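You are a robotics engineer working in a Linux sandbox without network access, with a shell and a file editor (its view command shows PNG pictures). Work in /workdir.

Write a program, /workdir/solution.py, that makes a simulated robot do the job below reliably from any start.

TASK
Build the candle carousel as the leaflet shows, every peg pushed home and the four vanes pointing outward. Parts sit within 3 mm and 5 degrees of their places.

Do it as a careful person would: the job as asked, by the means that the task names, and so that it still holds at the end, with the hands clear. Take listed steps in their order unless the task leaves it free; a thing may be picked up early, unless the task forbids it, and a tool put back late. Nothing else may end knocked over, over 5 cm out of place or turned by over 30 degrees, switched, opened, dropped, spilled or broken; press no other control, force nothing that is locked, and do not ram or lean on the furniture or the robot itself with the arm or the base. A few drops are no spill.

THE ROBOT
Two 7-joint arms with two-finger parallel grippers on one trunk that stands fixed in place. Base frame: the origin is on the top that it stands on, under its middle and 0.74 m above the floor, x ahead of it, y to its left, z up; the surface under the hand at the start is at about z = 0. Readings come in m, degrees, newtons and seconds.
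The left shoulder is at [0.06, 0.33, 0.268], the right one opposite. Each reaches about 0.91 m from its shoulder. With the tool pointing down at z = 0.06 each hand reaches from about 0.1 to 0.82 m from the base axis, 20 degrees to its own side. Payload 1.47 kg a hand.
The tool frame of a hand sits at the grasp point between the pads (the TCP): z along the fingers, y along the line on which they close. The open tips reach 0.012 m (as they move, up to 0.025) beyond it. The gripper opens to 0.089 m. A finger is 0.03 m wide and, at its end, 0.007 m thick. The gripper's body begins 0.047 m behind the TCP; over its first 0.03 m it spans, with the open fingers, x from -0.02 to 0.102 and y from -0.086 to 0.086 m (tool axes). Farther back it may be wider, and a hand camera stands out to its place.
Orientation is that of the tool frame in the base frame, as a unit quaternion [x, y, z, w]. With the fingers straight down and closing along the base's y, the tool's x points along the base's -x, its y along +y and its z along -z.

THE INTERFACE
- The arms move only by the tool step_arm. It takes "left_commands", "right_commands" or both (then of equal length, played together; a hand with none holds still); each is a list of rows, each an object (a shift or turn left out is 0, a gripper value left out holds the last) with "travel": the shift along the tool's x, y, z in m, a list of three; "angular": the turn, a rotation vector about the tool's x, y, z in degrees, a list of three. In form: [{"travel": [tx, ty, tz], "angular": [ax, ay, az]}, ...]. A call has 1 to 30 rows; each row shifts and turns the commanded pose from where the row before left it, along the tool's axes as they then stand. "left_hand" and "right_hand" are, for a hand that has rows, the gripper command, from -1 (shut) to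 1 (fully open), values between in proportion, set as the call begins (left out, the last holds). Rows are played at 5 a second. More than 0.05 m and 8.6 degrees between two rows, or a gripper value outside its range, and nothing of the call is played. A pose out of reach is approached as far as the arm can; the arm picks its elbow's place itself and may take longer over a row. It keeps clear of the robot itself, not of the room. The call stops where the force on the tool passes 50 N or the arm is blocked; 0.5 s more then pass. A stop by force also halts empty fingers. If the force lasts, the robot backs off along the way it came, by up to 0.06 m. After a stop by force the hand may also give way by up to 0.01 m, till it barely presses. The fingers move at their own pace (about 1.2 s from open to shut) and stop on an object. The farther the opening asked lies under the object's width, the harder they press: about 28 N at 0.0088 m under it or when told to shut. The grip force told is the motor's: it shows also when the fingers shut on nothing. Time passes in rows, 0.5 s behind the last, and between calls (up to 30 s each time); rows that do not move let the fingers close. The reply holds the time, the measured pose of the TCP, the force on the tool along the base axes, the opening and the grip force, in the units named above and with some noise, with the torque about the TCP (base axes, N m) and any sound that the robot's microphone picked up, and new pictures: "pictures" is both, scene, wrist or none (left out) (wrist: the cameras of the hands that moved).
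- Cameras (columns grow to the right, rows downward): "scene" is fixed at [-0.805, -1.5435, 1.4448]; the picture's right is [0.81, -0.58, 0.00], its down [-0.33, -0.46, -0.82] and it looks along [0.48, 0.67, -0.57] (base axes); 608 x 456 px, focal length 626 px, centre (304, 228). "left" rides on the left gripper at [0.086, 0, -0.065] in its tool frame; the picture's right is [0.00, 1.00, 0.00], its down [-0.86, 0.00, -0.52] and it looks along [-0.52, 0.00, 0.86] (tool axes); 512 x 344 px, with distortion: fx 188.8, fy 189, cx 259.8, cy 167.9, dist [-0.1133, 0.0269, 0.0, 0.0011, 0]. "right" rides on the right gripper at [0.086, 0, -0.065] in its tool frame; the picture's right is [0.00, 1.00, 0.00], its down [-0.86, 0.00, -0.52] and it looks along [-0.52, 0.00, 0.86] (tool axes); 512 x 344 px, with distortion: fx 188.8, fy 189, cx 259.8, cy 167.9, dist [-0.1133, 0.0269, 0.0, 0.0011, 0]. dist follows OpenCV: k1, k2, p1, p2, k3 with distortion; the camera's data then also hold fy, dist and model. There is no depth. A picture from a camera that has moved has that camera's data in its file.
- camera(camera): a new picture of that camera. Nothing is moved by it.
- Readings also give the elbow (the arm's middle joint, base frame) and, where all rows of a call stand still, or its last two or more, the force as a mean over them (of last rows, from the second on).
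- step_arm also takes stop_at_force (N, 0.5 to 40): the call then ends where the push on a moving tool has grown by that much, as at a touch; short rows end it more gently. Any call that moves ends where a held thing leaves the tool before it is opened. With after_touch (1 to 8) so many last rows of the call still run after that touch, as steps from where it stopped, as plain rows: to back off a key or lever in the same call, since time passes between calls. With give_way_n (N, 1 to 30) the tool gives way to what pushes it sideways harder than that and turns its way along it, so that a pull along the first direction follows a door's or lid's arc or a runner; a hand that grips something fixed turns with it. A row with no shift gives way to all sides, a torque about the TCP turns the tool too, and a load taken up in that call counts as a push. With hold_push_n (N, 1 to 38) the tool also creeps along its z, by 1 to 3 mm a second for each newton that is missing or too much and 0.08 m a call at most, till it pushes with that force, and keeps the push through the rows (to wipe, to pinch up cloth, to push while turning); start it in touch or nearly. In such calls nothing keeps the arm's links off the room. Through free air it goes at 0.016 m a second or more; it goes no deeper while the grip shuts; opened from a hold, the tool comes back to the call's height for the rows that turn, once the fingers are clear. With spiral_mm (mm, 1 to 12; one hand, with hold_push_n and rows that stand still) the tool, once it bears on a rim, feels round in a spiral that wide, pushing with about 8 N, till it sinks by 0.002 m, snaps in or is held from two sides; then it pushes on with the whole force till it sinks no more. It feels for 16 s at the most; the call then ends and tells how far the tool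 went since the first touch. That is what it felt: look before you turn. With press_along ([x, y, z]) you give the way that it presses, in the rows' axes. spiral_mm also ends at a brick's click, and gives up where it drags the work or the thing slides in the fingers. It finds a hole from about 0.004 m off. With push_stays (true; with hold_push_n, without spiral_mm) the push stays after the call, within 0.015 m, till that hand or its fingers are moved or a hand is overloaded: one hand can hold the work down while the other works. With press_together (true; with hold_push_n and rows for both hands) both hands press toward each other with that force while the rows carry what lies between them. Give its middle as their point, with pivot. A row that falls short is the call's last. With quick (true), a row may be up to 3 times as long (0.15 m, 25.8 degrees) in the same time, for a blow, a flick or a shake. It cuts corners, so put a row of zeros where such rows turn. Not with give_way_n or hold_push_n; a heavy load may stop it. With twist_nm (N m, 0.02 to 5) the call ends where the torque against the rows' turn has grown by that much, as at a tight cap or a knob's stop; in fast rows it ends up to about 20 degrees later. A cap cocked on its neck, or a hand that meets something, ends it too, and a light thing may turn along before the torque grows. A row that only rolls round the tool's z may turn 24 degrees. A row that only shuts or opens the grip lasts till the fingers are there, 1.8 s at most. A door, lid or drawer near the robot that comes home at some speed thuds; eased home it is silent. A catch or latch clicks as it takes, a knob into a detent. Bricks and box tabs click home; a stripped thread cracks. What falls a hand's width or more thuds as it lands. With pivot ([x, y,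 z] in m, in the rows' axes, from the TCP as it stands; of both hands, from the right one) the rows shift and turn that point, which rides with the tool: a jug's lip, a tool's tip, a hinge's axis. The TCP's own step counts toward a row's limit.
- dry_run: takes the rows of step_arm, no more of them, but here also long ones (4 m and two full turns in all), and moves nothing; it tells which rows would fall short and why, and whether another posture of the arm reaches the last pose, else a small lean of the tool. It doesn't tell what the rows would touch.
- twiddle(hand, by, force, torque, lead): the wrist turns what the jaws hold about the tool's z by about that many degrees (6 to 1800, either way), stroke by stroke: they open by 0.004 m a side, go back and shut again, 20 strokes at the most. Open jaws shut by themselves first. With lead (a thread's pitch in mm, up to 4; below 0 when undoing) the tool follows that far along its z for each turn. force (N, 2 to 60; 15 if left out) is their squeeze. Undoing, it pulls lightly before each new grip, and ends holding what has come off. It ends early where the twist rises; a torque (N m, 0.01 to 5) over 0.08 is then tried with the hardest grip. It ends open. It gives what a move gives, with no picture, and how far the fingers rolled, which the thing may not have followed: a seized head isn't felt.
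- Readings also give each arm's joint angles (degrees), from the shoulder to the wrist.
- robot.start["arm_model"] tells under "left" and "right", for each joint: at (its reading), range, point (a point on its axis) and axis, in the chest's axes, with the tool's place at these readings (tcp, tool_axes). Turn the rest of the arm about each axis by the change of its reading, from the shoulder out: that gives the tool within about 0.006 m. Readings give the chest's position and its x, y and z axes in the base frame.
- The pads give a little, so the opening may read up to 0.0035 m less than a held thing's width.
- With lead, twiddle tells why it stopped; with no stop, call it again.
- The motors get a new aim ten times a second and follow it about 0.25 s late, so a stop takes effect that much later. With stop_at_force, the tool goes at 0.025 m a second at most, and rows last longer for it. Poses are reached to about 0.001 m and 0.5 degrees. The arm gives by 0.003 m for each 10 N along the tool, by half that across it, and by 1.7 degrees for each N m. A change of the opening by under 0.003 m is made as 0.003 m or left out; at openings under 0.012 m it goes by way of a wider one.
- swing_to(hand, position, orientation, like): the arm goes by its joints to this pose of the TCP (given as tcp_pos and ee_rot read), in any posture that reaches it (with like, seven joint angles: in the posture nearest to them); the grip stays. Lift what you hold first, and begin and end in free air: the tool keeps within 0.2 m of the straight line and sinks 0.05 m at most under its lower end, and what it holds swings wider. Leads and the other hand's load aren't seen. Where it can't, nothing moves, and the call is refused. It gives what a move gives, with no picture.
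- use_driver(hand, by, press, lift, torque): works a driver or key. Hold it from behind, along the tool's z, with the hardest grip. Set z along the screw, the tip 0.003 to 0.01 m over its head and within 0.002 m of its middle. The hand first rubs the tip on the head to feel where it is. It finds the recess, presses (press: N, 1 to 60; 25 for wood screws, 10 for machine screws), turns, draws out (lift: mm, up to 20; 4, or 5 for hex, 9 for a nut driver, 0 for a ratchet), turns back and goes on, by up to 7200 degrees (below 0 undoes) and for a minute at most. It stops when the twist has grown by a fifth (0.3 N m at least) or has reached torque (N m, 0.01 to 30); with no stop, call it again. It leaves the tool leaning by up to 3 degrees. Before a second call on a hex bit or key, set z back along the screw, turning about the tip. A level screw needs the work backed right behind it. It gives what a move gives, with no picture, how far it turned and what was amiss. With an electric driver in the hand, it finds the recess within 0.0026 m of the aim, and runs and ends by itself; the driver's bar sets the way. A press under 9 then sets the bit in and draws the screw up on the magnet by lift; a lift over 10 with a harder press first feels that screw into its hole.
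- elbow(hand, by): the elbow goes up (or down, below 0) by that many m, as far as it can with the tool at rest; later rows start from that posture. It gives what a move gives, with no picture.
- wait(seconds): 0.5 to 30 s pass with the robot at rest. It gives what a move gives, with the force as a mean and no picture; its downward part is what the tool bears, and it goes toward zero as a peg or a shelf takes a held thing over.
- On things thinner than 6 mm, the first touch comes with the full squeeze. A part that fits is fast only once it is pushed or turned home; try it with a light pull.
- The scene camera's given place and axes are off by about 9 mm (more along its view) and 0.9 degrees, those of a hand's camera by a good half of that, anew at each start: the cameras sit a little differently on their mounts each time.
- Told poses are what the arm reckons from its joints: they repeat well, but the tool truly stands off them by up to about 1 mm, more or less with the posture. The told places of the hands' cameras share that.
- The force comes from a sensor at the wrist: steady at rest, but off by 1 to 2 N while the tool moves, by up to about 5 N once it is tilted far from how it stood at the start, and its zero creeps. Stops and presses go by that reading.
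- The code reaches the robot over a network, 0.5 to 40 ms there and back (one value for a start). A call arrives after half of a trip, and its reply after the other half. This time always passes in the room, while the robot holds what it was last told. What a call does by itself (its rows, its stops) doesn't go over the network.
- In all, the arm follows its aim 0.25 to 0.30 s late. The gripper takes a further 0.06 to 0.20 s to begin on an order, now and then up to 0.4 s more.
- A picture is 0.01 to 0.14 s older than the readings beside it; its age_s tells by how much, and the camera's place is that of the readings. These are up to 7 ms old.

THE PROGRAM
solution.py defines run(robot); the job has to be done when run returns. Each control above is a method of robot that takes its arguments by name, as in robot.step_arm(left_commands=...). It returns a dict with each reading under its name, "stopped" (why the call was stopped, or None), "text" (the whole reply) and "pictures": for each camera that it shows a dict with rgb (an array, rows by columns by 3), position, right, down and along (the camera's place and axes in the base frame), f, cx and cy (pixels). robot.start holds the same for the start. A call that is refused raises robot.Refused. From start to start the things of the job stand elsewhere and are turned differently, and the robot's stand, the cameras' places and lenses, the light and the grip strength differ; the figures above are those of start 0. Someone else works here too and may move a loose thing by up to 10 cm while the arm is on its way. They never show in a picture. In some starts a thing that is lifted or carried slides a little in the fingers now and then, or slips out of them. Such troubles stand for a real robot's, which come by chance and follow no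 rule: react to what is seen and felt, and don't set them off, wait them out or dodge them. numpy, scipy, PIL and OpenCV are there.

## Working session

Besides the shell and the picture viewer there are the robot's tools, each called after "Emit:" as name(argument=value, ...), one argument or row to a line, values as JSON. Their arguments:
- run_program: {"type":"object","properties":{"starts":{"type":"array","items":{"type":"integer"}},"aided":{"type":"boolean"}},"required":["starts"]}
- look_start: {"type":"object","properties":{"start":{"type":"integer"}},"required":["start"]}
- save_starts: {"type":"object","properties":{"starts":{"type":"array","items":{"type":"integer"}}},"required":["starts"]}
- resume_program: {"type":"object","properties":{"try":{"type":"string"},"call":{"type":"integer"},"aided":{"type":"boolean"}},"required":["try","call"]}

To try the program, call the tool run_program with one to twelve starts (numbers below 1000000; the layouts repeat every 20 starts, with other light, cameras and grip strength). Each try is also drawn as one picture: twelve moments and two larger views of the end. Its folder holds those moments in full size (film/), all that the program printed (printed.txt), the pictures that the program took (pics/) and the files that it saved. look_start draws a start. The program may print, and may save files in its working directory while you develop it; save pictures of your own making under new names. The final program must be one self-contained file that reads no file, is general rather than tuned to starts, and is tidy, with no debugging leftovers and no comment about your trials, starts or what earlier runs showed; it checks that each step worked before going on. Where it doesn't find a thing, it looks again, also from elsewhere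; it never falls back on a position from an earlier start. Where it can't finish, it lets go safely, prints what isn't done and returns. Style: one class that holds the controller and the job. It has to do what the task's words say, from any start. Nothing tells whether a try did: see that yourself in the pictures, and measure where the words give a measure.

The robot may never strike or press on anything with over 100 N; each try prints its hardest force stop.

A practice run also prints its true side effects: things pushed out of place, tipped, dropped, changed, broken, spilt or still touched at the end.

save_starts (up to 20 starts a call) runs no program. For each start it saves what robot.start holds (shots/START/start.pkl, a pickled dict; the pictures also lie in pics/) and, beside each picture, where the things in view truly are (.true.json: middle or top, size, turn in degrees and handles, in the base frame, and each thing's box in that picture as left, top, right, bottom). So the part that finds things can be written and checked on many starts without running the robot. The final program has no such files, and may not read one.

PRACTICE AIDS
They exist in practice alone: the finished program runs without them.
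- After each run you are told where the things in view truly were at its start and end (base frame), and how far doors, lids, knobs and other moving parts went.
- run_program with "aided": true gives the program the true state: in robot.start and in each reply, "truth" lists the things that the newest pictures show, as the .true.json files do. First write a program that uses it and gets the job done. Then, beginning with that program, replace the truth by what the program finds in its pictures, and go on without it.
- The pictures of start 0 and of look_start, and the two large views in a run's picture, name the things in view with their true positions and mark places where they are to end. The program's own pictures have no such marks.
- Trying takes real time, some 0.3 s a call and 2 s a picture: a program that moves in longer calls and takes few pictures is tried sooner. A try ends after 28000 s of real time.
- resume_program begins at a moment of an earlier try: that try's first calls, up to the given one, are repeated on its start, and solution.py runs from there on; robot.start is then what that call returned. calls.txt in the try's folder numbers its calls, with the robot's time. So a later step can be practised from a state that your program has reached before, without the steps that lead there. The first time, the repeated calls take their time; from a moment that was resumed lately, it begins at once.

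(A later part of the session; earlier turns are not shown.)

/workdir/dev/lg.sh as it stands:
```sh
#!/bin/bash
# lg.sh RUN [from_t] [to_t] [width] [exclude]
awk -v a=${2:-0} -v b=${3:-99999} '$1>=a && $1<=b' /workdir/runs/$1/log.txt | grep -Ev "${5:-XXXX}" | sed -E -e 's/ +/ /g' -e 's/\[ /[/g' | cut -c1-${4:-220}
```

Emit:
run_program(
  starts=[200,201,202,204,209,211,212,214,217,218,219,206],
  aided=true,
)

```text
start 200: the program ran to its end; ended at 1619 s after 1157 calls; force stops 0; side effects: none; picture: runs/021_start200/film.png
truly, at the start (base frame, m): carousel base middle [0.275, -0.025, 0.028], turned -90.0 degrees; tree spindle middle [0.32, 0.115, 0.102], turned -90.0 degrees; turned pillar middle [0.315, 0.19, 0.082], turned -90.0 degrees; turned pillar middle [0.315, 0.245, 0.082], turned -90.0 degrees; yoke bar middle [0.395, 0.165, 0.02], turned -90.0 degrees; rotor hub middle [0.39, -0.14, 0.022], turned -90.0 degrees; wooden vane middle [0.055, -0.196, 0.012], turned 22.0 degrees; wooden vane middle [0.275, -0.253, 0.028], turned -90.0 degrees; wooden vane middle [0.335, -0.253, 0.028], turned -90.0 degrees; wooden vane middle [0.395, -0.253, 0.028], turned -90.0 degrees; carousel candle middle [0.23, 0.115, 0.05], turned -90.0 degrees; carousel candle middle [0.23, 0.16, 0.05], turned -90.0 degrees; carousel candle middle [0.23, 0.205, 0.05], turned -90.0 degrees; carousel candle middle [0.23, 0.25, 0.05], turned -90.0 degrees; leaflet middle [0.556, -0.207, 0.133], turned -90.0 degrees; yellow t-shirt middle [0.574, 0.136, 0.035], its own corners (two of the hem, then the upper outer ends) [[0.598, 0.076, 0.001], [0.551, 0.127, 0.001], [0.585, 0.242, 0.001], [0.613, 0.16, 0.001]], the middle of its top edge [0.595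, 0.152, 0.077], 17% lying open
truly, at the end (base frame, m): carousel base middle [0.275, -0.025, 0.028], turned -90.0 degrees; tree spindle middle [0.275, -0.025, 0.118], turned -122.0 degrees; turned pillar middle [0.275, -0.075, 0.098], turned -89.0 degrees; turned pillar middle [0.275, 0.025, 0.098], turned 13.0 degrees; yoke bar middle [0.275, -0.026, 0.161], turned -90.0 degrees; rotor hub middle [0.282, 0.256, 0.032], turned -136.0 degrees; wooden vane middle [0.24, 0.301, 0.023], turned 130.0 degrees; wooden vane middle [0.234, 0.217, 0.034], turned -137.0 degrees; wooden vane middle [0.315, 0.213, 0.061], turned -49.0 degrees; wooden vane middle [0.321, 0.299, 0.053], turned 44.0 degrees; carousel candle middle [0.223, -0.069, 0.066], turned 1.0 degrees; carousel candle middle [0.327, 0.019, 0.066], turned 30.0 degrees; carousel candle middle [0.223, 0.018, 0.066], turned 135.0 degrees; carousel candle middle [0.327, -0.069, 0.066], turned -60.0 degrees
Setback: the hands cannot meet over the vane.
Setback: the base is not where it was.
Setback: the vane had to be put down.
Setback: no pillar is in sight that a hand can take.
Setback: no pillar is in sight that a hand can take.
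Not done: pillar, yoke, hub, vane.

start 201: the program ran to its end; ended at 1361 s after 881 calls; force stops 0; side effects: none; picture: runs/021_start201/film.png
truly, at the start (base frame, m): carousel base middle [0.234, -0.039, 0.028], turned 107.0 degrees; tree spindle middle [0.32, 0.115, 0.102], turned -90.0 degrees; turned pillar middle [0.315, 0.19, 0.082], turned -90.0 degrees; turned pillar middle [0.315, 0.245, 0.082], turned -90.0 degrees; yoke bar middle [0.395, 0.165, 0.02], turned -90.0 degrees; rotor hub middle [0.402, -0.067, 0.022], turned 7.0 degrees; wooden vane middle [0.173, -0.248, 0.024], turned 111.0 degrees; wooden vane middle [0.275, -0.253, 0.028], turned -90.0 degrees; wooden vane middle [0.335, -0.253, 0.028], turned -90.0 degrees; wooden vane middle [0.395, -0.253, 0.028], turned -90.0 degrees; carousel candle middle [0.23, 0.115, 0.05], turned -90.0 degrees; carousel candle middle [0.23, 0.16, 0.05], turned -90.0 degrees; carousel candle middle [0.23, 0.205, 0.05], turned -90.0 degrees; carousel candle middle [0.23, 0.25, 0.05], turned -90.0 degrees; leaflet middle [0.55, -0.225, 0.133], turned -90.0 degrees; yellow t-shirt middle [0.574, 0.136, 0.035], its own corners (two of the hem, then the upper outer ends) [[0.598, 0.076, 0.001], [0.551, 0.127, 0.001], [0.585, 0.242, 0.001], [0.613, 0.16, 0.001]], the middle of its top edge [0.595, 0.152, 0.077], 17% lying open
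truly, at the end (base frame, m): carousel base middle [0.234, -0.039, 0.028], turned 107.0 degrees; tree spindle middle [0.234, -0.039, 0.118], turned -118.0 degrees; turned pillar middle [0.249, -0.087, 0.098], turned -73.0 degrees; turned pillar middle [0.219, 0.009, 0.098], turned 5.0 degrees; yoke bar middle [0.234, -0.039, 0.161], turned -73.0 degrees; rotor hub middle [0.233, -0.039, 0.193], turned -29.0 degrees; wooden vane middle [0.263, 0.014, 0.203], turned 61.0 degrees; wooden vane middle [0.18, -0.009, 0.203], turned 151.0 degrees; wooden vane middle [0.204, -0.092, 0.203], turned -119.0 degrees; wooden vane middle [0.286, -0.069, 0.203], turned -29.0 degrees; carousel candle middle [0.271, 0.018, 0.066], turned 89.0 degrees; carousel candle middle [0.197, -0.097, 0.066], turned -163.0 degrees; carousel candle middle [0.297, -0.066, 0.066], turned 3.0 degrees; carousel candle middle [0.171, -0.013, 0.066], turned 153.0 degrees
Setback: the left hand was stopped: stopped in row 5 (left hand): the held thing left the tool; the commanded pose is now the measured one.
Setback: the hub is not seen in the fingers.
Setback: the hub is not seen in the fingers.
Setback: the vane is not where it was.
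The carousel is built.

start 202: the program ran to its end; ended at 1246 s after 781 calls; force stops 0; side effects: none; picture: runs/021_start202/film.png
truly, at the start (base frame, m): carousel base middle [0.294, -0.014, 0.028], turned -77.0 degrees; tree spindle middle [0.37, 0.165, 0.102], turned -90.0 degrees; turned pillar middle [0.365, 0.24, 0.082], turned -90.0 degrees; turned pillar middle [0.365, 0.295, 0.082], turned -90.0 degrees; yoke bar middle [0.445, 0.215, 0.02], turned -90.0 degrees; rotor hub middle [0.44, -0.09, 0.022], turned -90.0 degrees; wooden vane middle [0.194, -0.232, 0.012], turned -49.0 degrees; wooden vane middle [0.325, -0.203, 0.028], turned -90.0 degrees; wooden vane middle [0.385, -0.203, 0.028], turned -90.0 degrees; wooden vane middle [0.445, -0.203, 0.028], turned -90.0 degrees; carousel candle middle [0.28, 0.165, 0.05], turned -90.0 degrees; carousel candle middle [0.28, 0.21, 0.05], turned -90.0 degrees; carousel candle middle [0.28, 0.255, 0.05], turned -90.0 degrees; carousel candle middle [0.28, 0.3, 0.05], turned -90.0 degrees; yellow t-shirt middle [0.624, 0.186, 0.035], its own corners (two of the hem, then the upper outer ends) [[0.648, 0.126, 0.001], [0.601, 0.177, 0.001], [0.635, 0.292, 0.001], [0.663, 0.211, 0.001]], the middle of its top edge [0.645, 0.202, 0.077], 17% lying open; parts board middle [0.34, 0.025, 0.014], turned -90.0 degrees
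truly, at the end (base frame, m): carousel base middle [0.295, -0.014, 0.028], turned -77.0 degrees; tree spindle middle [0.292, -0.016, 0.118], turned -115.0 degrees; turned pillar middle [0.304, -0.064, 0.098], turned -90.0 degrees; turned pillar middle [0.282, 0.033, 0.098], turned -3.0 degrees; yoke bar middle [0.29, -0.016, 0.161], turned -77.0 degrees; rotor hub middle [0.289, -0.018, 0.193], turned 158.0 degrees; wooden vane middle [0.194, -0.232, 0.012], turned -49.0 degrees; wooden vane middle [0.232, 0.005, 0.201], turned 157.0 degrees; wooden vane middle [0.265, -0.074, 0.2], turned -112.0 degrees; wooden vane middle [0.344, -0.041, 0.205], turned -22.0 degrees; carousel candle middle [0.336, 0.04, 0.066], turned -17.0 degrees; carousel candle middle [0.254, -0.069, 0.066], turned 162.0 degrees; carousel candle middle [0.235, 0.016, 0.066], turned 133.0 degrees; carousel candle middle [0.356, -0.045, 0.066], turned -44.0 degrees
Setback: the left hand was stopped: stopped in row 2 (left hand): the arm was blocked (hand on something outside); the commanded pose is now the measured one.
Setback: no vane is in sight that a hand can take.
Setback: the left hand was stopped: stopped in row 2 (left hand): the arm was blocked (hand on something outside); the commanded pose is now the measured one.
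Setback: no hub is in sight that a hand can take.
Setback: no spindle is in sight that a hand can take.
Not done: spindle, yoke, hub, vane.

start 204: the program did not end by itself; ended at 50 s after 23 calls; force stops 0; side effects: none; picture: runs/021_start204/film.png
truly, at the start (base frame, m): carousel base middle [0.325, 0.025, 0.028], turned -90.0 degrees; tree spindle middle [0.37, 0.165, 0.102], turned -90.0 degrees; turned pillar middle [0.365, 0.24, 0.082], turned -90.0 degrees; turned pillar middle [0.365, 0.295, 0.082], turned -90.0 degrees; yoke bar middle [0.46, 0.182, 0.02], turned 75.0 degrees; rotor hub middle [0.44, -0.09, 0.022], turned -90.0 degrees; wooden vane middle [0.162, -0.206, 0.017], turned 171.0 degrees; wooden vane middle [0.325, -0.203, 0.028], turned -90.0 degrees; wooden vane middle [0.385, -0.203, 0.028], turned -90.0 degrees; wooden vane middle [0.339, -0.12, 0.024], turned -174.0 degrees; carousel candle middle [0.28, 0.165, 0.05], turned -90.0 degrees; carousel candle middle [0.28, 0.21, 0.05], turned -90.0 degrees; carousel candle middle [0.28, 0.255, 0.05], turned -90.0 degrees; carousel candle middle [0.28, 0.3, 0.05], turned -90.0 degrees; leaflet middle [0.6, -0.175, 0.133], turned -90.0 degrees; yellow t-shirt middle [0.624, 0.186, 0.035], its own corners (two of the hem, then the upper outer ends) [[0.648, 0.126, 0.001], [0.601, 0.177, 0.001], [0.635, 0.292, 0.001], [0.663, 0.21, 0.001]], the middle of its top edge [0.645, 0.202, 0.077], 17% lying open
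truly, at the end (base frame, m): carousel base middle [0.325, 0.025, 0.028], turned -90.0 degrees; tree spindle middle [0.37, 0.165, 0.102], turned -90.0 degrees; turned pillar middle [0.365, 0.24, 0.082], turned -90.0 degrees; turned pillar middle [0.365, 0.295, 0.082], turned -90.0 degrees; yoke bar middle [0.46, 0.182, 0.02], turned 75.0 degrees; rotor hub middle [0.44, -0.09, 0.022], turned -90.0 degrees; wooden vane middle [0.162, -0.206, 0.017], turned 171.0 degrees; wooden vane middle [0.325, -0.203, 0.028], turned -90.0 degrees; wooden vane middle [0.385, -0.203, 0.028], turned -90.0 degrees; wooden vane middle [0.339, -0.12, 0.024], turned -174.0 degrees; carousel candle middle [0.28, 0.165, 0.05], turned -90.0 degrees; carousel candle middle [0.28, 0.21, 0.05], turned -90.0 degrees; carousel candle middle [0.28, 0.255, 0.05], turned -90.0 degrees; carousel candle middle [0.28, 0.3, 0.05], turned -90.0 degrees; leaflet middle [0.6, -0.175, 0.133], turned -90.0 degrees; parts board middle [0.34, 0.025, 0.014], turned -90.0 degrees

start 209: the program ran to its end; ended at 1231 s after 790 calls; force stops 0; side effects: none; picture: runs/021_start209/film.png
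truly, at the start (base frame, m): carousel base middle [0.293, -0.014, 0.028], turned 89.0 degrees; tree spindle middle [0.431, 0.007, 0.102], turned 110.0 degrees; turned pillar middle [0.365, 0.24, 0.082], turned -90.0 degrees; turned pillar middle [0.365, 0.295, 0.082], turned -90.0 degrees; yoke bar middle [0.426, 0.198, 0.02], turned -73.0 degrees; rotor hub middle [0.44, -0.09, 0.022], turned -90.0 degrees; wooden vane middle [0.157, -0.198, 0.007], turned -105.0 degrees; wooden vane middle [0.325, -0.203, 0.028], turned -90.0 degrees; wooden vane middle [0.385, -0.203, 0.028], turned -90.0 degrees; wooden vane middle [0.445, -0.203, 0.028], turned -90.0 degrees; carousel candle middle [0.28, 0.165, 0.05], turned -90.0 degrees; carousel candle middle [0.28, 0.21, 0.05], turned -90.0 degrees; carousel candle middle [0.28, 0.255, 0.05], turned -90.0 degrees; carousel candle middle [0.28, 0.3, 0.05], turned -90.0 degrees; yellow t-shirt middle [0.624, 0.186, 0.035], its own corners (two of the hem, then the upper outer ends) [[0.648, 0.126, 0.001], [0.601, 0.177, 0.001], [0.635, 0.292, 0.001], [0.663, 0.21, 0.001]], the middle of its top edge [0.645, 0.202, 0.077], 17% lying open; parts board middle [0.34, 0.025, 0.014], turned -90.0 degrees
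truly, at the end (base frame, m): carousel base middle [0.293, -0.014, 0.028], turned 89.0 degrees; tree spindle middle [0.293, -0.014, 0.118], turned 89.0 degrees; turned pillar middle [0.294, 0.036, 0.098], turned 29.0 degrees; turned pillar middle [0.292, -0.064, 0.098], turned -169.0 degrees; yoke bar middle [0.293, -0.014, 0.161], turned -91.0 degrees; rotor hub middle [0.293, -0.014, 0.193], turned 49.0 degrees; wooden vane middle [0.157, -0.198, 0.007], turned -105.0 degrees; wooden vane middle [0.247, 0.025, 0.203], turned 139.0 degrees; wooden vane middle [0.339, -0.054, 0.202], turned -41.0 degrees; wooden vane middle [0.445, -0.203, 0.027], turned -90.0 degrees; carousel candle middle [0.24, -0.057, 0.066], turned 148.0 degrees; carousel candle middle [0.346, 0.029, 0.066], turned -41.0 degrees; carousel candle middle [0.242, 0.03, 0.066], turned 134.0 degrees; carousel candle middle [0.344, -0.059, 0.066], turned -61.0 degrees
Setback: the right hand was stopped: stopped in row 8 (right hand): the force on the tool changed by as much as was asked; the commanded pose now lies on the row's line, as far along as the tool got.
Setback: the right hand was stopped: stopped in row 8 (right hand): the force on the tool changed by as much as was asked; the commanded pose now lies on the row's line, as far along as the tool got.
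Setback: the right hand was stopped: stopped in row 7 (right hand): the force on the tool changed by as much as was asked; the commanded pose now lies on the row's line, as far along as the tool got.
Setback: the right hand was stopped: stopped in row 7 (right hand): the force on the tool changed by as much as was asked; the commanded pose now lies on the row's line, as far along as the tool got.
Setback: the right hand was stopped: stopped in row 8 (right hand): the force on the tool changed by as much as was asked; the commanded pose now lies on the row's line, as far along as the tool got.
Not done: vane.

start 211: the program ran to its end; ended at 1193 s after 801 calls; force stops 0; side effects: none; picture: runs/021_start211/film.png
truly, at the start (base frame, m): carousel base middle [0.304, -0.005, 0.028], turned 20.0 degrees; tree spindle middle [0.37, 0.165, 0.102], turned -90.0 degrees; turned pillar middle [0.365, 0.24, 0.082], turned -90.0 degrees; turned pillar middle [0.365, 0.295, 0.082], turned -90.0 degrees; yoke bar middle [0.445, 0.215, 0.02], turned -90.0 degrees; rotor hub middle [0.469, 0.089, 0.022], turned -87.0 degrees; wooden vane middle [0.213, -0.187, 0.024], turned -94.0 degrees; wooden vane middle [0.325, -0.203, 0.028], turned -90.0 degrees; wooden vane middle [0.385, -0.203, 0.028], turned -90.0 degrees; wooden vane middle [0.445, -0.203, 0.028], turned -90.0 degrees; carousel candle middle [0.28, 0.165, 0.05], turned -90.0 degrees; carousel candle middle [0.28, 0.21, 0.05], turned -90.0 degrees; carousel candle middle [0.28, 0.255, 0.05], turned -90.0 degrees; carousel candle middle [0.28, 0.3, 0.05], turned -90.0 degrees; leaflet middle [0.6, -0.175, 0.133], turned -90.0 degrees; yellow t-shirt middle [0.624, 0.186, 0.035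], its own corners (two of the hem, then the upper outer ends) [[0.648, 0.126, 0.001], [0.601, 0.177, 0.001], [0.635, 0.292, 0.001], [0.663, 0.21, 0.001]], the middle of its top edge [0.645, 0.202, 0.077], 17% lying open
truly, at the end (base frame, m): carousel base middle [0.304, -0.005, 0.028], turned 20.0 degrees; tree spindle middle [0.304, -0.005, 0.118], turned -115.0 degrees; turned pillar middle [0.351, 0.012, 0.098], turned 20.0 degrees; turned pillar middle [0.257, -0.022, 0.098], turned 124.0 degrees; yoke bar middle [0.304, -0.005, 0.161], turned 20.0 degrees; rotor hub middle [0.304, -0.005, 0.193], turned 64.0 degrees; wooden vane middle [0.331, 0.05, 0.203], turned 65.0 degrees; wooden vane middle [0.249, 0.021, 0.203], turned 154.0 degrees; wooden vane middle [0.278, -0.06, 0.203], turned -116.0 degrees; wooden vane middle [0.359, -0.031, 0.202], turned -26.0 degrees; carousel candle middle [0.328, 0.059, 0.066], turned 109.0 degrees; carousel candle middle [0.281, -0.069, 0.066], turned -97.0 degrees; carousel candle middle [0.363, -0.039, 0.066], turned -86.0 degrees; carousel candle middle [0.245, 0.029, 0.066], turned 95.0 degrees
The carousel is built.

start 212: the program ran to its end; ended at 977 s after 614 calls; force stops 0; side effects: none; picture: runs/021_start212/film.png
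truly, at the start (base frame, m): carousel base middle [0.325, 0.025, 0.028], turned -90.0 degrees; tree spindle middle [0.356, 0.183, 0.102], turned -176.0 degrees; turned pillar middle [0.365, 0.24, 0.082], turned -90.0 degrees; turned pillar middle [0.365, 0.295, 0.082], turned -90.0 degrees; yoke bar middle [0.465, 0.134, 0.02], turned 94.0 degrees; rotor hub middle [0.44, -0.09, 0.022], turned -90.0 degrees; wooden vane middle [0.18, -0.245, 0.018], turned 139.0 degrees; wooden vane middle [0.324, -0.115, 0.024], turned -180.0 degrees; wooden vane middle [0.385, -0.203, 0.028], turned -90.0 degrees; wooden vane middle [0.445, -0.203, 0.028], turned -90.0 degrees; carousel candle middle [0.28, 0.165, 0.05], turned -90.0 degrees; carousel candle middle [0.28, 0.21, 0.05], turned -90.0 degrees; carousel candle middle [0.28, 0.255, 0.05], turned -90.0 degrees; carousel candle middle [0.28, 0.3, 0.05], turned -90.0 degrees; leaflet middle [0.6, -0.175, 0.133], turned -90.0 degrees; yellow t-shirt middle [0.624, 0.186, 0.035], its own corners (two of the hem, then the upper outer ends) [[0.648, 0.126, 0.001], [0.601, 0.177, 0.001], [0.635, 0.292, 0.001], [0.663, 0.21, 0.001]], the middle of its top edge [0.645, 0.202, 0.077], 17% lying open
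truly, at the end (base frame, m): carousel base middle [0.325, 0.025, 0.028], turned -90.0 degrees; tree spindle middle [0.325, 0.025, 0.118], turned 149.0 degrees; turned pillar middle [0.325, -0.025, 0.098], turned -90.0 degrees; turned pillar middle [0.325, 0.075, 0.098], turned 0.0 degrees; yoke bar middle [0.326, 0.025, 0.161], turned -90.0 degrees; rotor hub middle [0.325, 0.025, 0.193], turned 135.0 degrees; wooden vane middle [0.18, -0.245, 0.018], turned 139.0 degrees; wooden vane middle [0.324, -0.115, 0.024], turned -180.0 degrees; wooden vane middle [0.385, -0.203, 0.027], turned -90.0 degrees; wooden vane middle [0.445, -0.203, 0.027], turned -90.0 degrees; carousel candle middle [0.377, 0.068, 0.066], turned -165.0 degrees; carousel candle middle [0.273, 0.069, 0.066], turned -150.0 degrees; carousel candle middle [0.377, -0.019, 0.066], turned -90.0 degrees
Setback: the yoke is not seen in the fingers.
Setback: the yoke is not seen in the fingers.
Setback: the yoke is not seen in the fingers.
Setback: the yoke had to be put down.
Setback: the vane is not where it was.
Not done: vane.

start 214: the program ran to its end; ended at 1332 s after 876 calls; force stops 0; side effects: none; picture: runs/021_start214/film.png
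truly, at the start (base frame, m): carousel base middle [0.275, -0.025, 0.028], turned -90.0 degrees; tree spindle middle [0.32, 0.115, 0.102], turned -90.0 degrees; turned pillar middle [0.315, 0.19, 0.082], turned -90.0 degrees; turned pillar middle [0.315, 0.245, 0.082], turned -90.0 degrees; yoke bar middle [0.428, 0.1, 0.02], turned 93.0 degrees; rotor hub middle [0.39, -0.14, 0.022], turned -90.0 degrees; wooden vane middle [0.189, -0.233, 0.024], turned -19.0 degrees; wooden vane middle [0.263, -0.138, 0.024], turned -12.0 degrees; wooden vane middle [0.335, -0.253, 0.028], turned -90.0 degrees; wooden vane middle [0.395, -0.253, 0.028], turned -90.0 degrees; carousel candle middle [0.23, 0.115, 0.05], turned -90.0 degrees; carousel candle middle [0.23, 0.16, 0.05], turned -90.0 degrees; carousel candle middle [0.23, 0.205, 0.05], turned -90.0 degrees; carousel candle middle [0.23, 0.25, 0.05], turned -90.0 degrees; yellow t-shirt middle [0.574, 0.136, 0.035], its own corners (two of the hem, then the upper outer ends) [[0.598, 0.076, 0.001], [0.551, 0.127, 0.001], [0.585, 0.242, 0.001], [0.613, 0.16, 0.001]], the middle of its top edge [0.595, 0.152, 0.077], 17% lying open; leaflet middle [0.55, -0.225, 0.133], turned -90.0 degrees
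truly, at the end (base frame, m): carousel base middle [0.275, -0.025, 0.028], turned -90.0 degrees; tree spindle middle [0.275, -0.026, 0.118], turned -120.0 degrees; turned pillar middle [0.275, 0.025, 0.098], turned 30.0 degrees; turned pillar middle [0.275, -0.075, 0.098], turned -150.0 degrees; yoke bar middle [0.275, -0.026, 0.161], turned 90.0 degrees; rotor hub middle [0.275, -0.026, 0.193], turned 134.0 degrees; wooden vane middle [0.319, 0.017, 0.203], turned 44.0 degrees; wooden vane middle [0.233, 0.018, 0.203], turned 134.0 degrees; wooden vane middle [0.232, -0.068, 0.203], turned -136.0 degrees; wooden vane middle [0.318, -0.069, 0.202], turned -46.0 degrees; carousel candle middle [0.327, 0.018, 0.066], turned -165.0 degrees; carousel candle middle [0.223, -0.069, 0.066], turned -150.0 degrees; carousel candle middle [0.223, 0.018, 0.066], turned 135.0 degrees; carousel candle middle [0.327, -0.069, 0.066], turned -60.0 degrees
Setback: the vane is not where it was.
The carousel is built.

start 217: the program did not end by itself; ended at 51 s after 24 calls; force stops 0; side effects: none; picture: runs/021_start217/film.png
truly, at the start (base frame, m): carousel base middle [0.25, -0.091, 0.028], turned -94.0 degrees; tree spindle middle [0.286, 0.122, 0.102], turned -110.0 degrees; turned pillar middle [0.315, 0.19, 0.082], turned -90.0 degrees; turned pillar middle [0.315, 0.245, 0.082], turned -90.0 degrees; yoke bar middle [0.395, 0.165, 0.02], turned -90.0 degrees; rotor hub middle [0.407, -0.048, 0.022], turned 91.0 degrees; wooden vane middle [0.185, -0.283, 0.024], turned 121.0 degrees; wooden vane middle [0.275, -0.253, 0.028], turned -90.0 degrees; wooden vane middle [0.335, -0.253, 0.028], turned -90.0 degrees; wooden vane middle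 [0.415, -0.231, 0.024], turned 83.0 degrees; carousel candle middle [0.23, 0.115, 0.05], turned -90.0 degrees; carousel candle middle [0.23, 0.16, 0.05], turned -90.0 degrees; carousel candle middle [0.23, 0.205, 0.05], turned -90.0 degrees; carousel candle middle [0.23, 0.25, 0.05], turned -90.0 degrees; leaflet middle [0.55, -0.225, 0.133], turned -90.0 degrees; parts board middle [0.29, -0.025, 0.014], turned -90.0 degrees
truly, at the end (base frame, m): carousel base middle [0.25, -0.091, 0.028], turned -94.0 degrees; tree spindle middle [0.286, 0.122, 0.102], turned -110.0 degrees; turned pillar middle [0.315, 0.19, 0.082], turned -90.0 degrees; turned pillar middle [0.315, 0.245, 0.082], turned -90.0 degrees; yoke bar middle [0.395, 0.165, 0.02], turned -90.0 degrees; rotor hub middle [0.407, -0.048, 0.022], turned 91.0 degrees; wooden vane middle [0.185, -0.283, 0.024], turned 121.0 degrees; wooden vane middle [0.275, -0.253, 0.028], turned -90.0 degrees; wooden vane middle [0.335, -0.253, 0.028], turned -90.0 degrees; wooden vane middle [0.415, -0.231, 0.024], turned 83.0 degrees; carousel candle middle [0.23, 0.115, 0.05], turned -90.0 degrees; carousel candle middle [0.23, 0.16, 0.05], turned -90.0 degrees; carousel candle middle [0.23, 0.205, 0.05], turned -90.0 degrees; carousel candle middle [0.23, 0.25, 0.05], turned -90.0 degrees; leaflet middle [0.55, -0.225, 0.133], turned -90.0 degrees; parts board middle [0.29, -0.025, 0.014], turned -90.0 degrees

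start 218: the program ran to its end; ended at 1126 s after 765 calls; force stops 0; side effects: none; picture: runs/021_start218/film.png
truly, at the start (base frame, m): carousel base middle [0.31, -0.01, 0.028], turned -95.0 degrees; tree spindle middle [0.384, 0.151, 0.102], turned -90.0 degrees; turned pillar middle [0.379, 0.226, 0.082], turned -90.0 degrees; turned pillar middle [0.379, 0.281, 0.082], turned -90.0 degrees; yoke bar middle [0.459, 0.201, 0.02], turned -90.0 degrees; rotor hub middle [0.471, -0.026, 0.022], turned 179.0 degrees; wooden vane middle [0.176, -0.176, 0.012], turned 86.0 degrees; wooden vane middle [0.339, -0.217, 0.028], turned -90.0 degrees; wooden vane middle [0.399, -0.217, 0.028], turned -90.0 degrees; wooden vane middle [0.459, -0.217, 0.028], turned -90.0 degrees; carousel candle middle [0.294, 0.151, 0.05], turned -90.0 degrees; carousel candle middle [0.294, 0.196, 0.05], turned -90.0 degrees; carousel candle middle [0.294, 0.241, 0.05], turned -90.0 degrees; carousel candle middle [0.294, 0.286, 0.05], turned -90.0 degrees; leaflet middle [0.601, -0.175, 0.133], turned -90.0 degrees; parts board middle [0.354, 0.011, 0.014], turned -90.0 degrees
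truly, at the end (base frame, m): carousel base middle [0.31, -0.01, 0.028], turned -95.0 degrees; tree spindle middle [0.311, -0.011, 0.118], turned -110.0 degrees; turned pillar middle [0.315, 0.04, 0.098], turned 37.0 degrees; yoke bar middle [0.31, -0.01, 0.161], turned -95.0 degrees; rotor hub middle [0.311, -0.011, 0.193], turned 41.0 degrees; wooden vane middle [0.356, 0.029, 0.203], turned 41.0 degrees; wooden vane middle [0.271, 0.035, 0.203], turned 131.0 degrees; carousel candle middle [0.255, -0.05, 0.066], turned 10.0 degrees; carousel candle middle [0.366, 0.029, 0.066], turned 25.0 degrees; carousel candle middle [0.262, 0.038, 0.066], turned 131.0 degrees; carousel candle middle [0.359, -0.058, 0.066], turned -65.0 degrees
The carousel is built.

start 219: the program ran to its end; ended at 1289 s after 861 calls; force stops 0; side effects: none; picture: runs/021_start219/film.png
truly, at the start (base frame, m): carousel base middle [0.305, -0.02, 0.028], turned -1.0 degrees; tree spindle middle [0.37, 0.165, 0.102], turned -90.0 degrees; turned pillar middle [0.365, 0.24, 0.082], turned -90.0 degrees; turned pillar middle [0.365, 0.295, 0.082], turned -90.0 degrees; yoke bar middle [0.445, 0.215, 0.02], turned -90.0 degrees; rotor hub middle [0.44, -0.09, 0.022], turned -90.0 degrees; wooden vane middle [0.231, -0.33, 0.011], turned -170.0 degrees; wooden vane middle [0.325, -0.203, 0.028], turned -90.0 degrees; wooden vane middle [0.385, -0.203, 0.028], turned -90.0 degrees; wooden vane middle [0.445, -0.203, 0.028], turned -90.0 degrees; carousel candle middle [0.28, 0.165, 0.05], turned -90.0 degrees; carousel candle middle [0.28, 0.21, 0.05], turned -90.0 degrees; carousel candle middle [0.28, 0.255, 0.05], turned -90.0 degrees; carousel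 candle middle [0.28, 0.3, 0.05], turned -90.0 degrees; leaflet middle [0.6, -0.175, 0.133], turned -90.0 degrees; parts board middle [0.34, 0.025, 0.014], turned -90.0 degrees
truly, at the end (base frame, m): carousel base middle [0.305, -0.02, 0.028], turned -1.0 degrees; tree spindle middle [0.305, -0.021, 0.118], turned -121.0 degrees; turned pillar middle [0.355, -0.021, 0.098], turned -1.0 degrees; turned pillar middle [0.255, -0.02, 0.098], turned 119.0 degrees; yoke bar middle [0.305, -0.02, 0.161], turned -1.0 degrees; rotor hub middle [0.305, -0.021, 0.193], turned -47.0 degrees; wooden vane middle [0.349, 0.021, 0.203], turned 43.0 degrees; wooden vane middle [0.263, 0.024, 0.203], turned 133.0 degrees; wooden vane middle [0.26, -0.062, 0.203], turned -137.0 degrees; wooden vane middle [0.346, -0.065, 0.203], turned -47.0 degrees; carousel candle middle [0.349, 0.031, 0.066], turned 44.0 degrees; carousel candle middle [0.261, -0.072, 0.066], turned -137.0 degrees; carousel candle middle [0.262, 0.032, 0.066], turned 59.0 degrees; carousel candle middle [0.348, -0.073, 0.066], turned -150.0 degrees
The carousel is built.

start 206: the program ran to its end; ended at 1033 s after 688 calls; force stops 0; side effects: none; picture: runs/021_start206/film.png
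truly, at the start (base frame, m): carousel base middle [0.275, -0.025, 0.028], turned -90.0 degrees; tree spindle middle [0.32, 0.115, 0.102], turned -90.0 degrees; turned pillar middle [0.315, 0.19, 0.082], turned -90.0 degrees; turned pillar middle [0.315, 0.245, 0.082], turned -90.0 degrees; yoke bar middle [0.404, 0.127, 0.02], turned 91.0 degrees; rotor hub middle [0.39, -0.14, 0.022], turned -90.0 degrees; wooden vane middle [0.128, -0.231, 0.013], turned -130.0 degrees; wooden vane middle [0.275, -0.253, 0.028], turned -90.0 degrees; wooden vane middle [0.335, -0.253, 0.028], turned -90.0 degrees; wooden vane middle [0.395, -0.253, 0.028], turned -90.0 degrees; carousel candle middle [0.23, 0.115, 0.05], turned -90.0 degrees; carousel candle middle [0.23, 0.16, 0.05], turned -90.0 degrees; carousel candle middle [0.23, 0.205, 0.05], turned -90.0 degrees; carousel candle middle [0.23, 0.25, 0.05], turned -90.0 degrees; leaflet middle [0.55, -0.225, 0.133], turned -90.0 degrees; yellow t-shirt middle [0.574, 0.136, 0.035], its own corners (two of the hem, then the upper outer ends) [[0.598, 0.076, 0.001], [0.551, 0.127, 0.001], [0.585, 0.242, 0.001], [0.613, 0.16, 0.001]], the middle of its top edge [0.595, 0.152, 0.077], 17% lying open
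truly, at the end (base frame, m): carousel base middle [0.275, -0.025, 0.028], turned -90.0 degrees; tree spindle middle [0.275, -0.025, 0.118], turned -105.0 degrees; turned pillar middle [0.275, -0.075, 0.098], turned -90.0 degrees; turned pillar middle [0.275, 0.025, 0.098], turned 15.0 degrees; yoke bar middle [0.275, -0.025, 0.161], turned 90.0 degrees; rotor hub middle [0.275, -0.025, 0.193], turned 135.0 degrees; wooden vane middle [0.232, -0.068, 0.203], turned -135.0 degrees; wooden vane middle [0.232, 0.018, 0.203], turned 135.0 degrees; wooden vane middle [0.318, -0.068, 0.203], turned -45.0 degrees; wooden vane middle [0.318, 0.018, 0.202], turned 45.0 degrees; carousel candle middle [0.223, -0.069, 0.066], turned 14.0 degrees; carousel candle middle [0.327, 0.018, 0.066], turned 30.0 degrees; carousel candle middle [0.223, 0.019, 0.066], turned 135.0 degrees; carousel candle middle [0.327, -0.069, 0.066], turned -45.0 degrees
The carousel is built.
```

```bash
cd /workdir; tail -3 runs/021_start204/log.txt | cut -c1-200; cat runs/021_start204/printed.txt | tail -5; dmesg 2>/dev/null | tail -3; cat /sys/fs/cgroup/memory.events /sys/fs/cgroup/memory.peak 2>/dev/null; echo; T=$(grep -m1 "cannot meet" runs/021_start200/log.txt | awk '{print int($1)}'); bash dev/lg.sh 021_start200 $((T-60)) $((T+260)) 250 "      " | awk '/dry left|dry right/{n++; if(n>3) next} {print}' | head -60
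```

```text
  40.8   0.8   look 5 right [302 -68 270] yaw -90 tilt 15
  45.2   0.9   look 6 right [ 264 -202  270] yaw -180 tilt 15
  49.6   0.9   look 7 right [ 332 -166  270] yaw 90 tilt 15

1093.2 74.0 feed True (0.1,-0.1,16.4|-0.3,-0.2,2.2) (0.1,-0.2,16.5|-0.3,-0.1,2.9) (-0.1,-0.5,16.4|-0.5,-0.1,4.6) (0.3,-0.3,16.3|-0.8,-0.1,6.5) (-0.8,-0.3,16.0|-0.6,-0.0,6.3) (-0.4,0.1,16.0|-0.7,-0.1,6.7) (-0.4,0.1,16.0|-0.7,-0.1,6.7) (0.6,0.7,16.1|-0
1099.0 74.1 look 59 right [280 -48 292] yaw -50 tilt 2
1099.0 74.7 sight base [274 -24 28] yaw 90 tilt 0.2 err [-0.7 1.4 0.1] true -90/0.0 sc 0.62 n 131 c 0.90 ; spindle [270 -24 119] yaw -122 tilt 2.6 err [-0.7 1.0 0.5] true -121/3.0 sc 0.65 n 38 c 0.86 ; hub [268 -24 194] yaw 38 tilt 2.2 err [-0.3 1.5 
1099.0 74.8 seated vane [305 -74 204] yaw -53 tilt 3.3 err [0.5 0.3 -0.2] true -52/3.0 sc 0.81 n 99 c 0.93
1099.0 74.8 == pick vane call 799
1104.3 75.4 plan ('right', '[93 -196 39] yaw -138 tilt 45', 'site', [72.0, -10.0, 1.0], 'w', 1.6, 19.6, 'ho', 1, 'cost 50.9') dry 77
1114.6 75.5 look 60 right [128 -217 81] yaw -138 tilt 46
1127.0 75.9 took w 2.6 F [-0.1 0.2 -0.2]
1130.5 75.9 == deliver right call 823
1131.3 76.0 look 61 right [94 -197 99] yaw -139 tilt 45
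1131.3 76.1 load vane [55 -196 71] yaw 20 tilt 75.9 err [-0.3 0.2 0.5] true 21/77.0 sc 0.78 n 42 c 0.74 moved [0.0 0.4 -0.1 -0.0 0.0 0.3]
1131.3 76.6 dry right hand would fall short: row 1 (row 1: the arm would meet the robot's body; short by 0.149 m and 0.0 degrees; another posture of the arm reaches the last pose)
1131.3 76.6 dry right hand would fall short: row 1 (row 1: the arm would meet the robot's body; short by 0.209 m and 0.0 degrees; another posture of the arm reaches the last pose)
1131.3 76.7 dry right hand would fall short: row 1 (row 1: the arm would meet the robot's body; short by 0.149 m and 0.0 degrees; another posture of the arm reaches the last pose)
1131.3 80.1 meeting None
1131.3 80.1 !! deliver RuntimeError('the hands cannot meet over the vane')
1138.5 80.1 NOTE right hand out of reach, approached as far as the arm can: row 8 (row 8: the arm would meet the robot's body; short by 0.011 m and 0.0 degrees)
1138.5 80.1 residual [79.9 0.0]
1138.5 80.1 survey
1149.3 80.2 look 62 left [247 108 270] yaw 45 tilt 15
1153.7 80.3 look 63 left [254 198 270] yaw 135 tilt 15
1158.8 80.3 look 64 left [327 63 270] yaw -145 tilt 15
1163.8 80.4 look 65 left [254 198 270] yaw -70 tilt 15
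1163.8 86.4 mounts [-1.4 2.3 -1.1 -0.3 -0.4 0.1] [-3.0 1.7 0.2 0.2 -0.0 -0.1]
1163.8 86.4 board [290 -24 14] yaw -0 tilt 0.0 err [-0.3 1.1 0.0] true -90/0.0 sc 0.86 n 3084 c -1.00 
1163.8 86.4 base [275 -24 28] yaw 90 tilt 0.2 err [-0.3 0.8 -0.3] true -90/0.0 sc 0.64 n 864 c 0.77 
1163.8 86.4 spindle [271 -25 118] yaw -122 tilt 2.5 err [0.0 0.2 0.1] true -121/3.0 sc 0.64 n 262 c 0.86 HOME
1163.8 86.4 pillar [272 -74 98] yaw -0 tilt 1.4 err [0.3 0.9 0.1] true -89/2.0 sc 0.35 n 74 c 0.95 HOME
1163.8 86.4 pillar [272 26 99] yaw 105 tilt 2.3 err [0.3 0.8 0.9] true 15/2.0 sc 0.51 n 136 c 0.93 HOME
1163.8 86.4 yoke [269 -25 162] yaw -90 tilt 1.7 err [-0.8 0.4 0.8] true -90/2.0 sc 0.22 n 293 c 0.96 HOME
1163.8 86.4 candle [222 -68 67] yaw 105 tilt 0.4 err [-0.9 0.9 1.0] true 1/0.0 sc 0.69 n 83 c 0.88 HOME
1163.8 86.4 candle [327 19 67] yaw 120 tilt 0.2 err [0.1 0.4 1.1] true 30/0.0 sc 0.73 n 83 c 0.88 HOME
1163.8 86.4 candle [222 19 67] yaw -135 tilt 0.3 err [-0.7 1.3 0.8] true 135/0.0 sc 0.76 n 62 c 0.92 HOME
1163.8 86.4 candle [327 -68 66] yaw 30 tilt 1.2 err [0.3 0.7 0.1] true -60/0.0 sc 0.66 n 39 c 0.89 HOME
1163.8 86.4 hub [267 -25 194] yaw 38 tilt 3.0 err [-0.7 1.0 0.7] true 128/3.0 sc 0.63 n 237 c 0.94 HOME
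1163.8 86.4 vane [230 22 203] yaw 127 tilt 4.1 err [0.1 0.4 1.1] true 127/5.0 sc 0.68 n 435 c 0.95 HOME
1163.8 86.4 vane [219 -63 200] yaw -142 tilt 6.3 err [-0.0 -0.3 -0.3] true -142/6.0 sc 0.72 n 92 c 0.93 HOME
1163.8 86.4 vane [304 -74 205] yaw -52 tilt 3.6 err [0.0 0.3 0.6] true -52/3.0 sc 0.60 n 166 c 0.93 HOME
1163.8 86.4 == deliver right call 943
1177.3 86.4 look 66 right [300 -340 390] yaw -130 tilt 0
1177.3 86.6 load vane [291 -356 347] yaw 48 tilt 111.4 err [-0.3 1.6 1.0] true 50/114.0 sc 0.70 n 44 c 0.81 moved [0.1 -0.1 -1.5 0.8 2.9 0.5]
1177.3 87.0 meeting ('[400 0 330] yaw 164 tilt 56', '[388 77 299] yaw -47 tilt 56', 'cost 16.7 27.5')
1183.6 87.1 look 67 right [399 1 330] yaw 164 tilt 56
1183.6 87.3 load vane [396 36 299] yaw -47 tilt 55.8 err [0.3 0.2 1.0] true -42/58.0 sc 0.66 n 43 c 0.81 moved [0.0 0.0 0.0 0.0 0.0 0.1]
1192.1 87.4 residual [2.3 0.4]
1195.6 87.5 look 68 left [408 124 333] yaw -47 tilt 56
1204.9 87.9 took w 12.2 F [1.5 -0.3 0.4]
1214.2 88.0 == deliver left call 973
1214.9 88.0 look 69 left [385 79 298] yaw -44 tilt 58
1214.9 88.2 load vane [397 38 298] yaw -43 tilt 58.1 err [0.7 1.8 0.2] true -43/58.0 sc 0.61 n 40 c 0.91 moved [-0.1 0.1 -0.2 -0.0 -0.3 0.2]
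1214.9 88.3 seat [288 -7 234] yaw 38 tilt 3 cost 2.0
1226.7 88.4 look 70 left [289 -6 260] yaw 38 tilt 3
1226.7 88.7 load vane [316 14 234] yaw 38 tilt 2.9 err [0.1 0.7 1.7] true 38/3.0 sc 0.72 n 39 c 0.96 moved [0.0 0.1 -0.1 -0.0 0.0 0.1]
1226.7 89.3 sight base [275 -24 28] yaw 90 tilt 0.1 err [-0.3 1.3 0.2] true -90/0.0 sc 0.65 n 136 c 0.77 ; spindle [271 -24 119] yaw -122 tilt 2.5 err [-0.1 0.8 0.6] true -121/3.0 sc 0.60 n 42 c 0.86 ; hub [267 -24 194] yaw 38 tilt 3.5 err [-0.9 1.9 
1255.1 89.4 feed True [3:-0.1,0.1] (-0.4,0.1,14.1|-0.2,-0.2,2.2) [3:1.0,-0.1] (0.9,0.1,0.3|-0.1,-0.2,2.1) (0.9,0.5,0.3|-0.2,-0.3,3.9) (0.9,0.6,0.3|-0.1,-0.1,2.3)
1260.9 89.4 look 71 left [285 -6 294] yaw 38 tilt 3
1260.9 90.0 sight base [274 -24 28] yaw 90 tilt 0.1 err [-0.6 1.3 -0.1] true -90/0.0 sc 0.69 n 128 c 0.77 ; spindle [270 -24 118] yaw -122 tilt 2.7 err [-0.7 1.0 0.3] true -121/3.0 sc 0.70 n 36 c 0.86 ; hub [267 -24 194] yaw 39 tilt 3.4 err [-0.9 2.3
1260.9 90.1 seated vane [315 14 205] yaw 38 tilt 0.8 err [0.1 1.9 0.1] true 38/2.0 sc 0.81 n 102 c 0.94
1260.9 90.1 survey
1265.8 90.2 look 72 left [296 170 270] yaw -0 tilt 15
```

```bash
cd /workdir && wc -l src/*.py && ls runs | tail -20 && cat dev/lg.sh
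```

```text
  100 src/a_head.py
  181 src/b_model.py
  194 src/c_parts.py
  228 src/d_see.py
  138 src/e_find.py
  116 src/f_plan.py
  689 src/g_job.py
 1646 total
016_start3
016_start7
017_start7
018_start7
019_start7
020_start1
020_start5
020_start7
021_start200
021_start201
021_start202
021_start204
021_start206
021_start209
021_start211
021_start212
021_start214
021_start217
021_start218
021_start219
#!/bin/bash
# lg.sh RUN [from_t] [to_t] [width] [exclude]
awk -v a=${2:-0} -v b=${3:-99999} '$1>=a && $1<=b' /workdir/runs/$1/log.txt | grep -Ev "${5:-XXXX}" | sed -E -e 's/ +/ /g' -e 's/\[ /[/g' | cut -c1-${4:-220}
```

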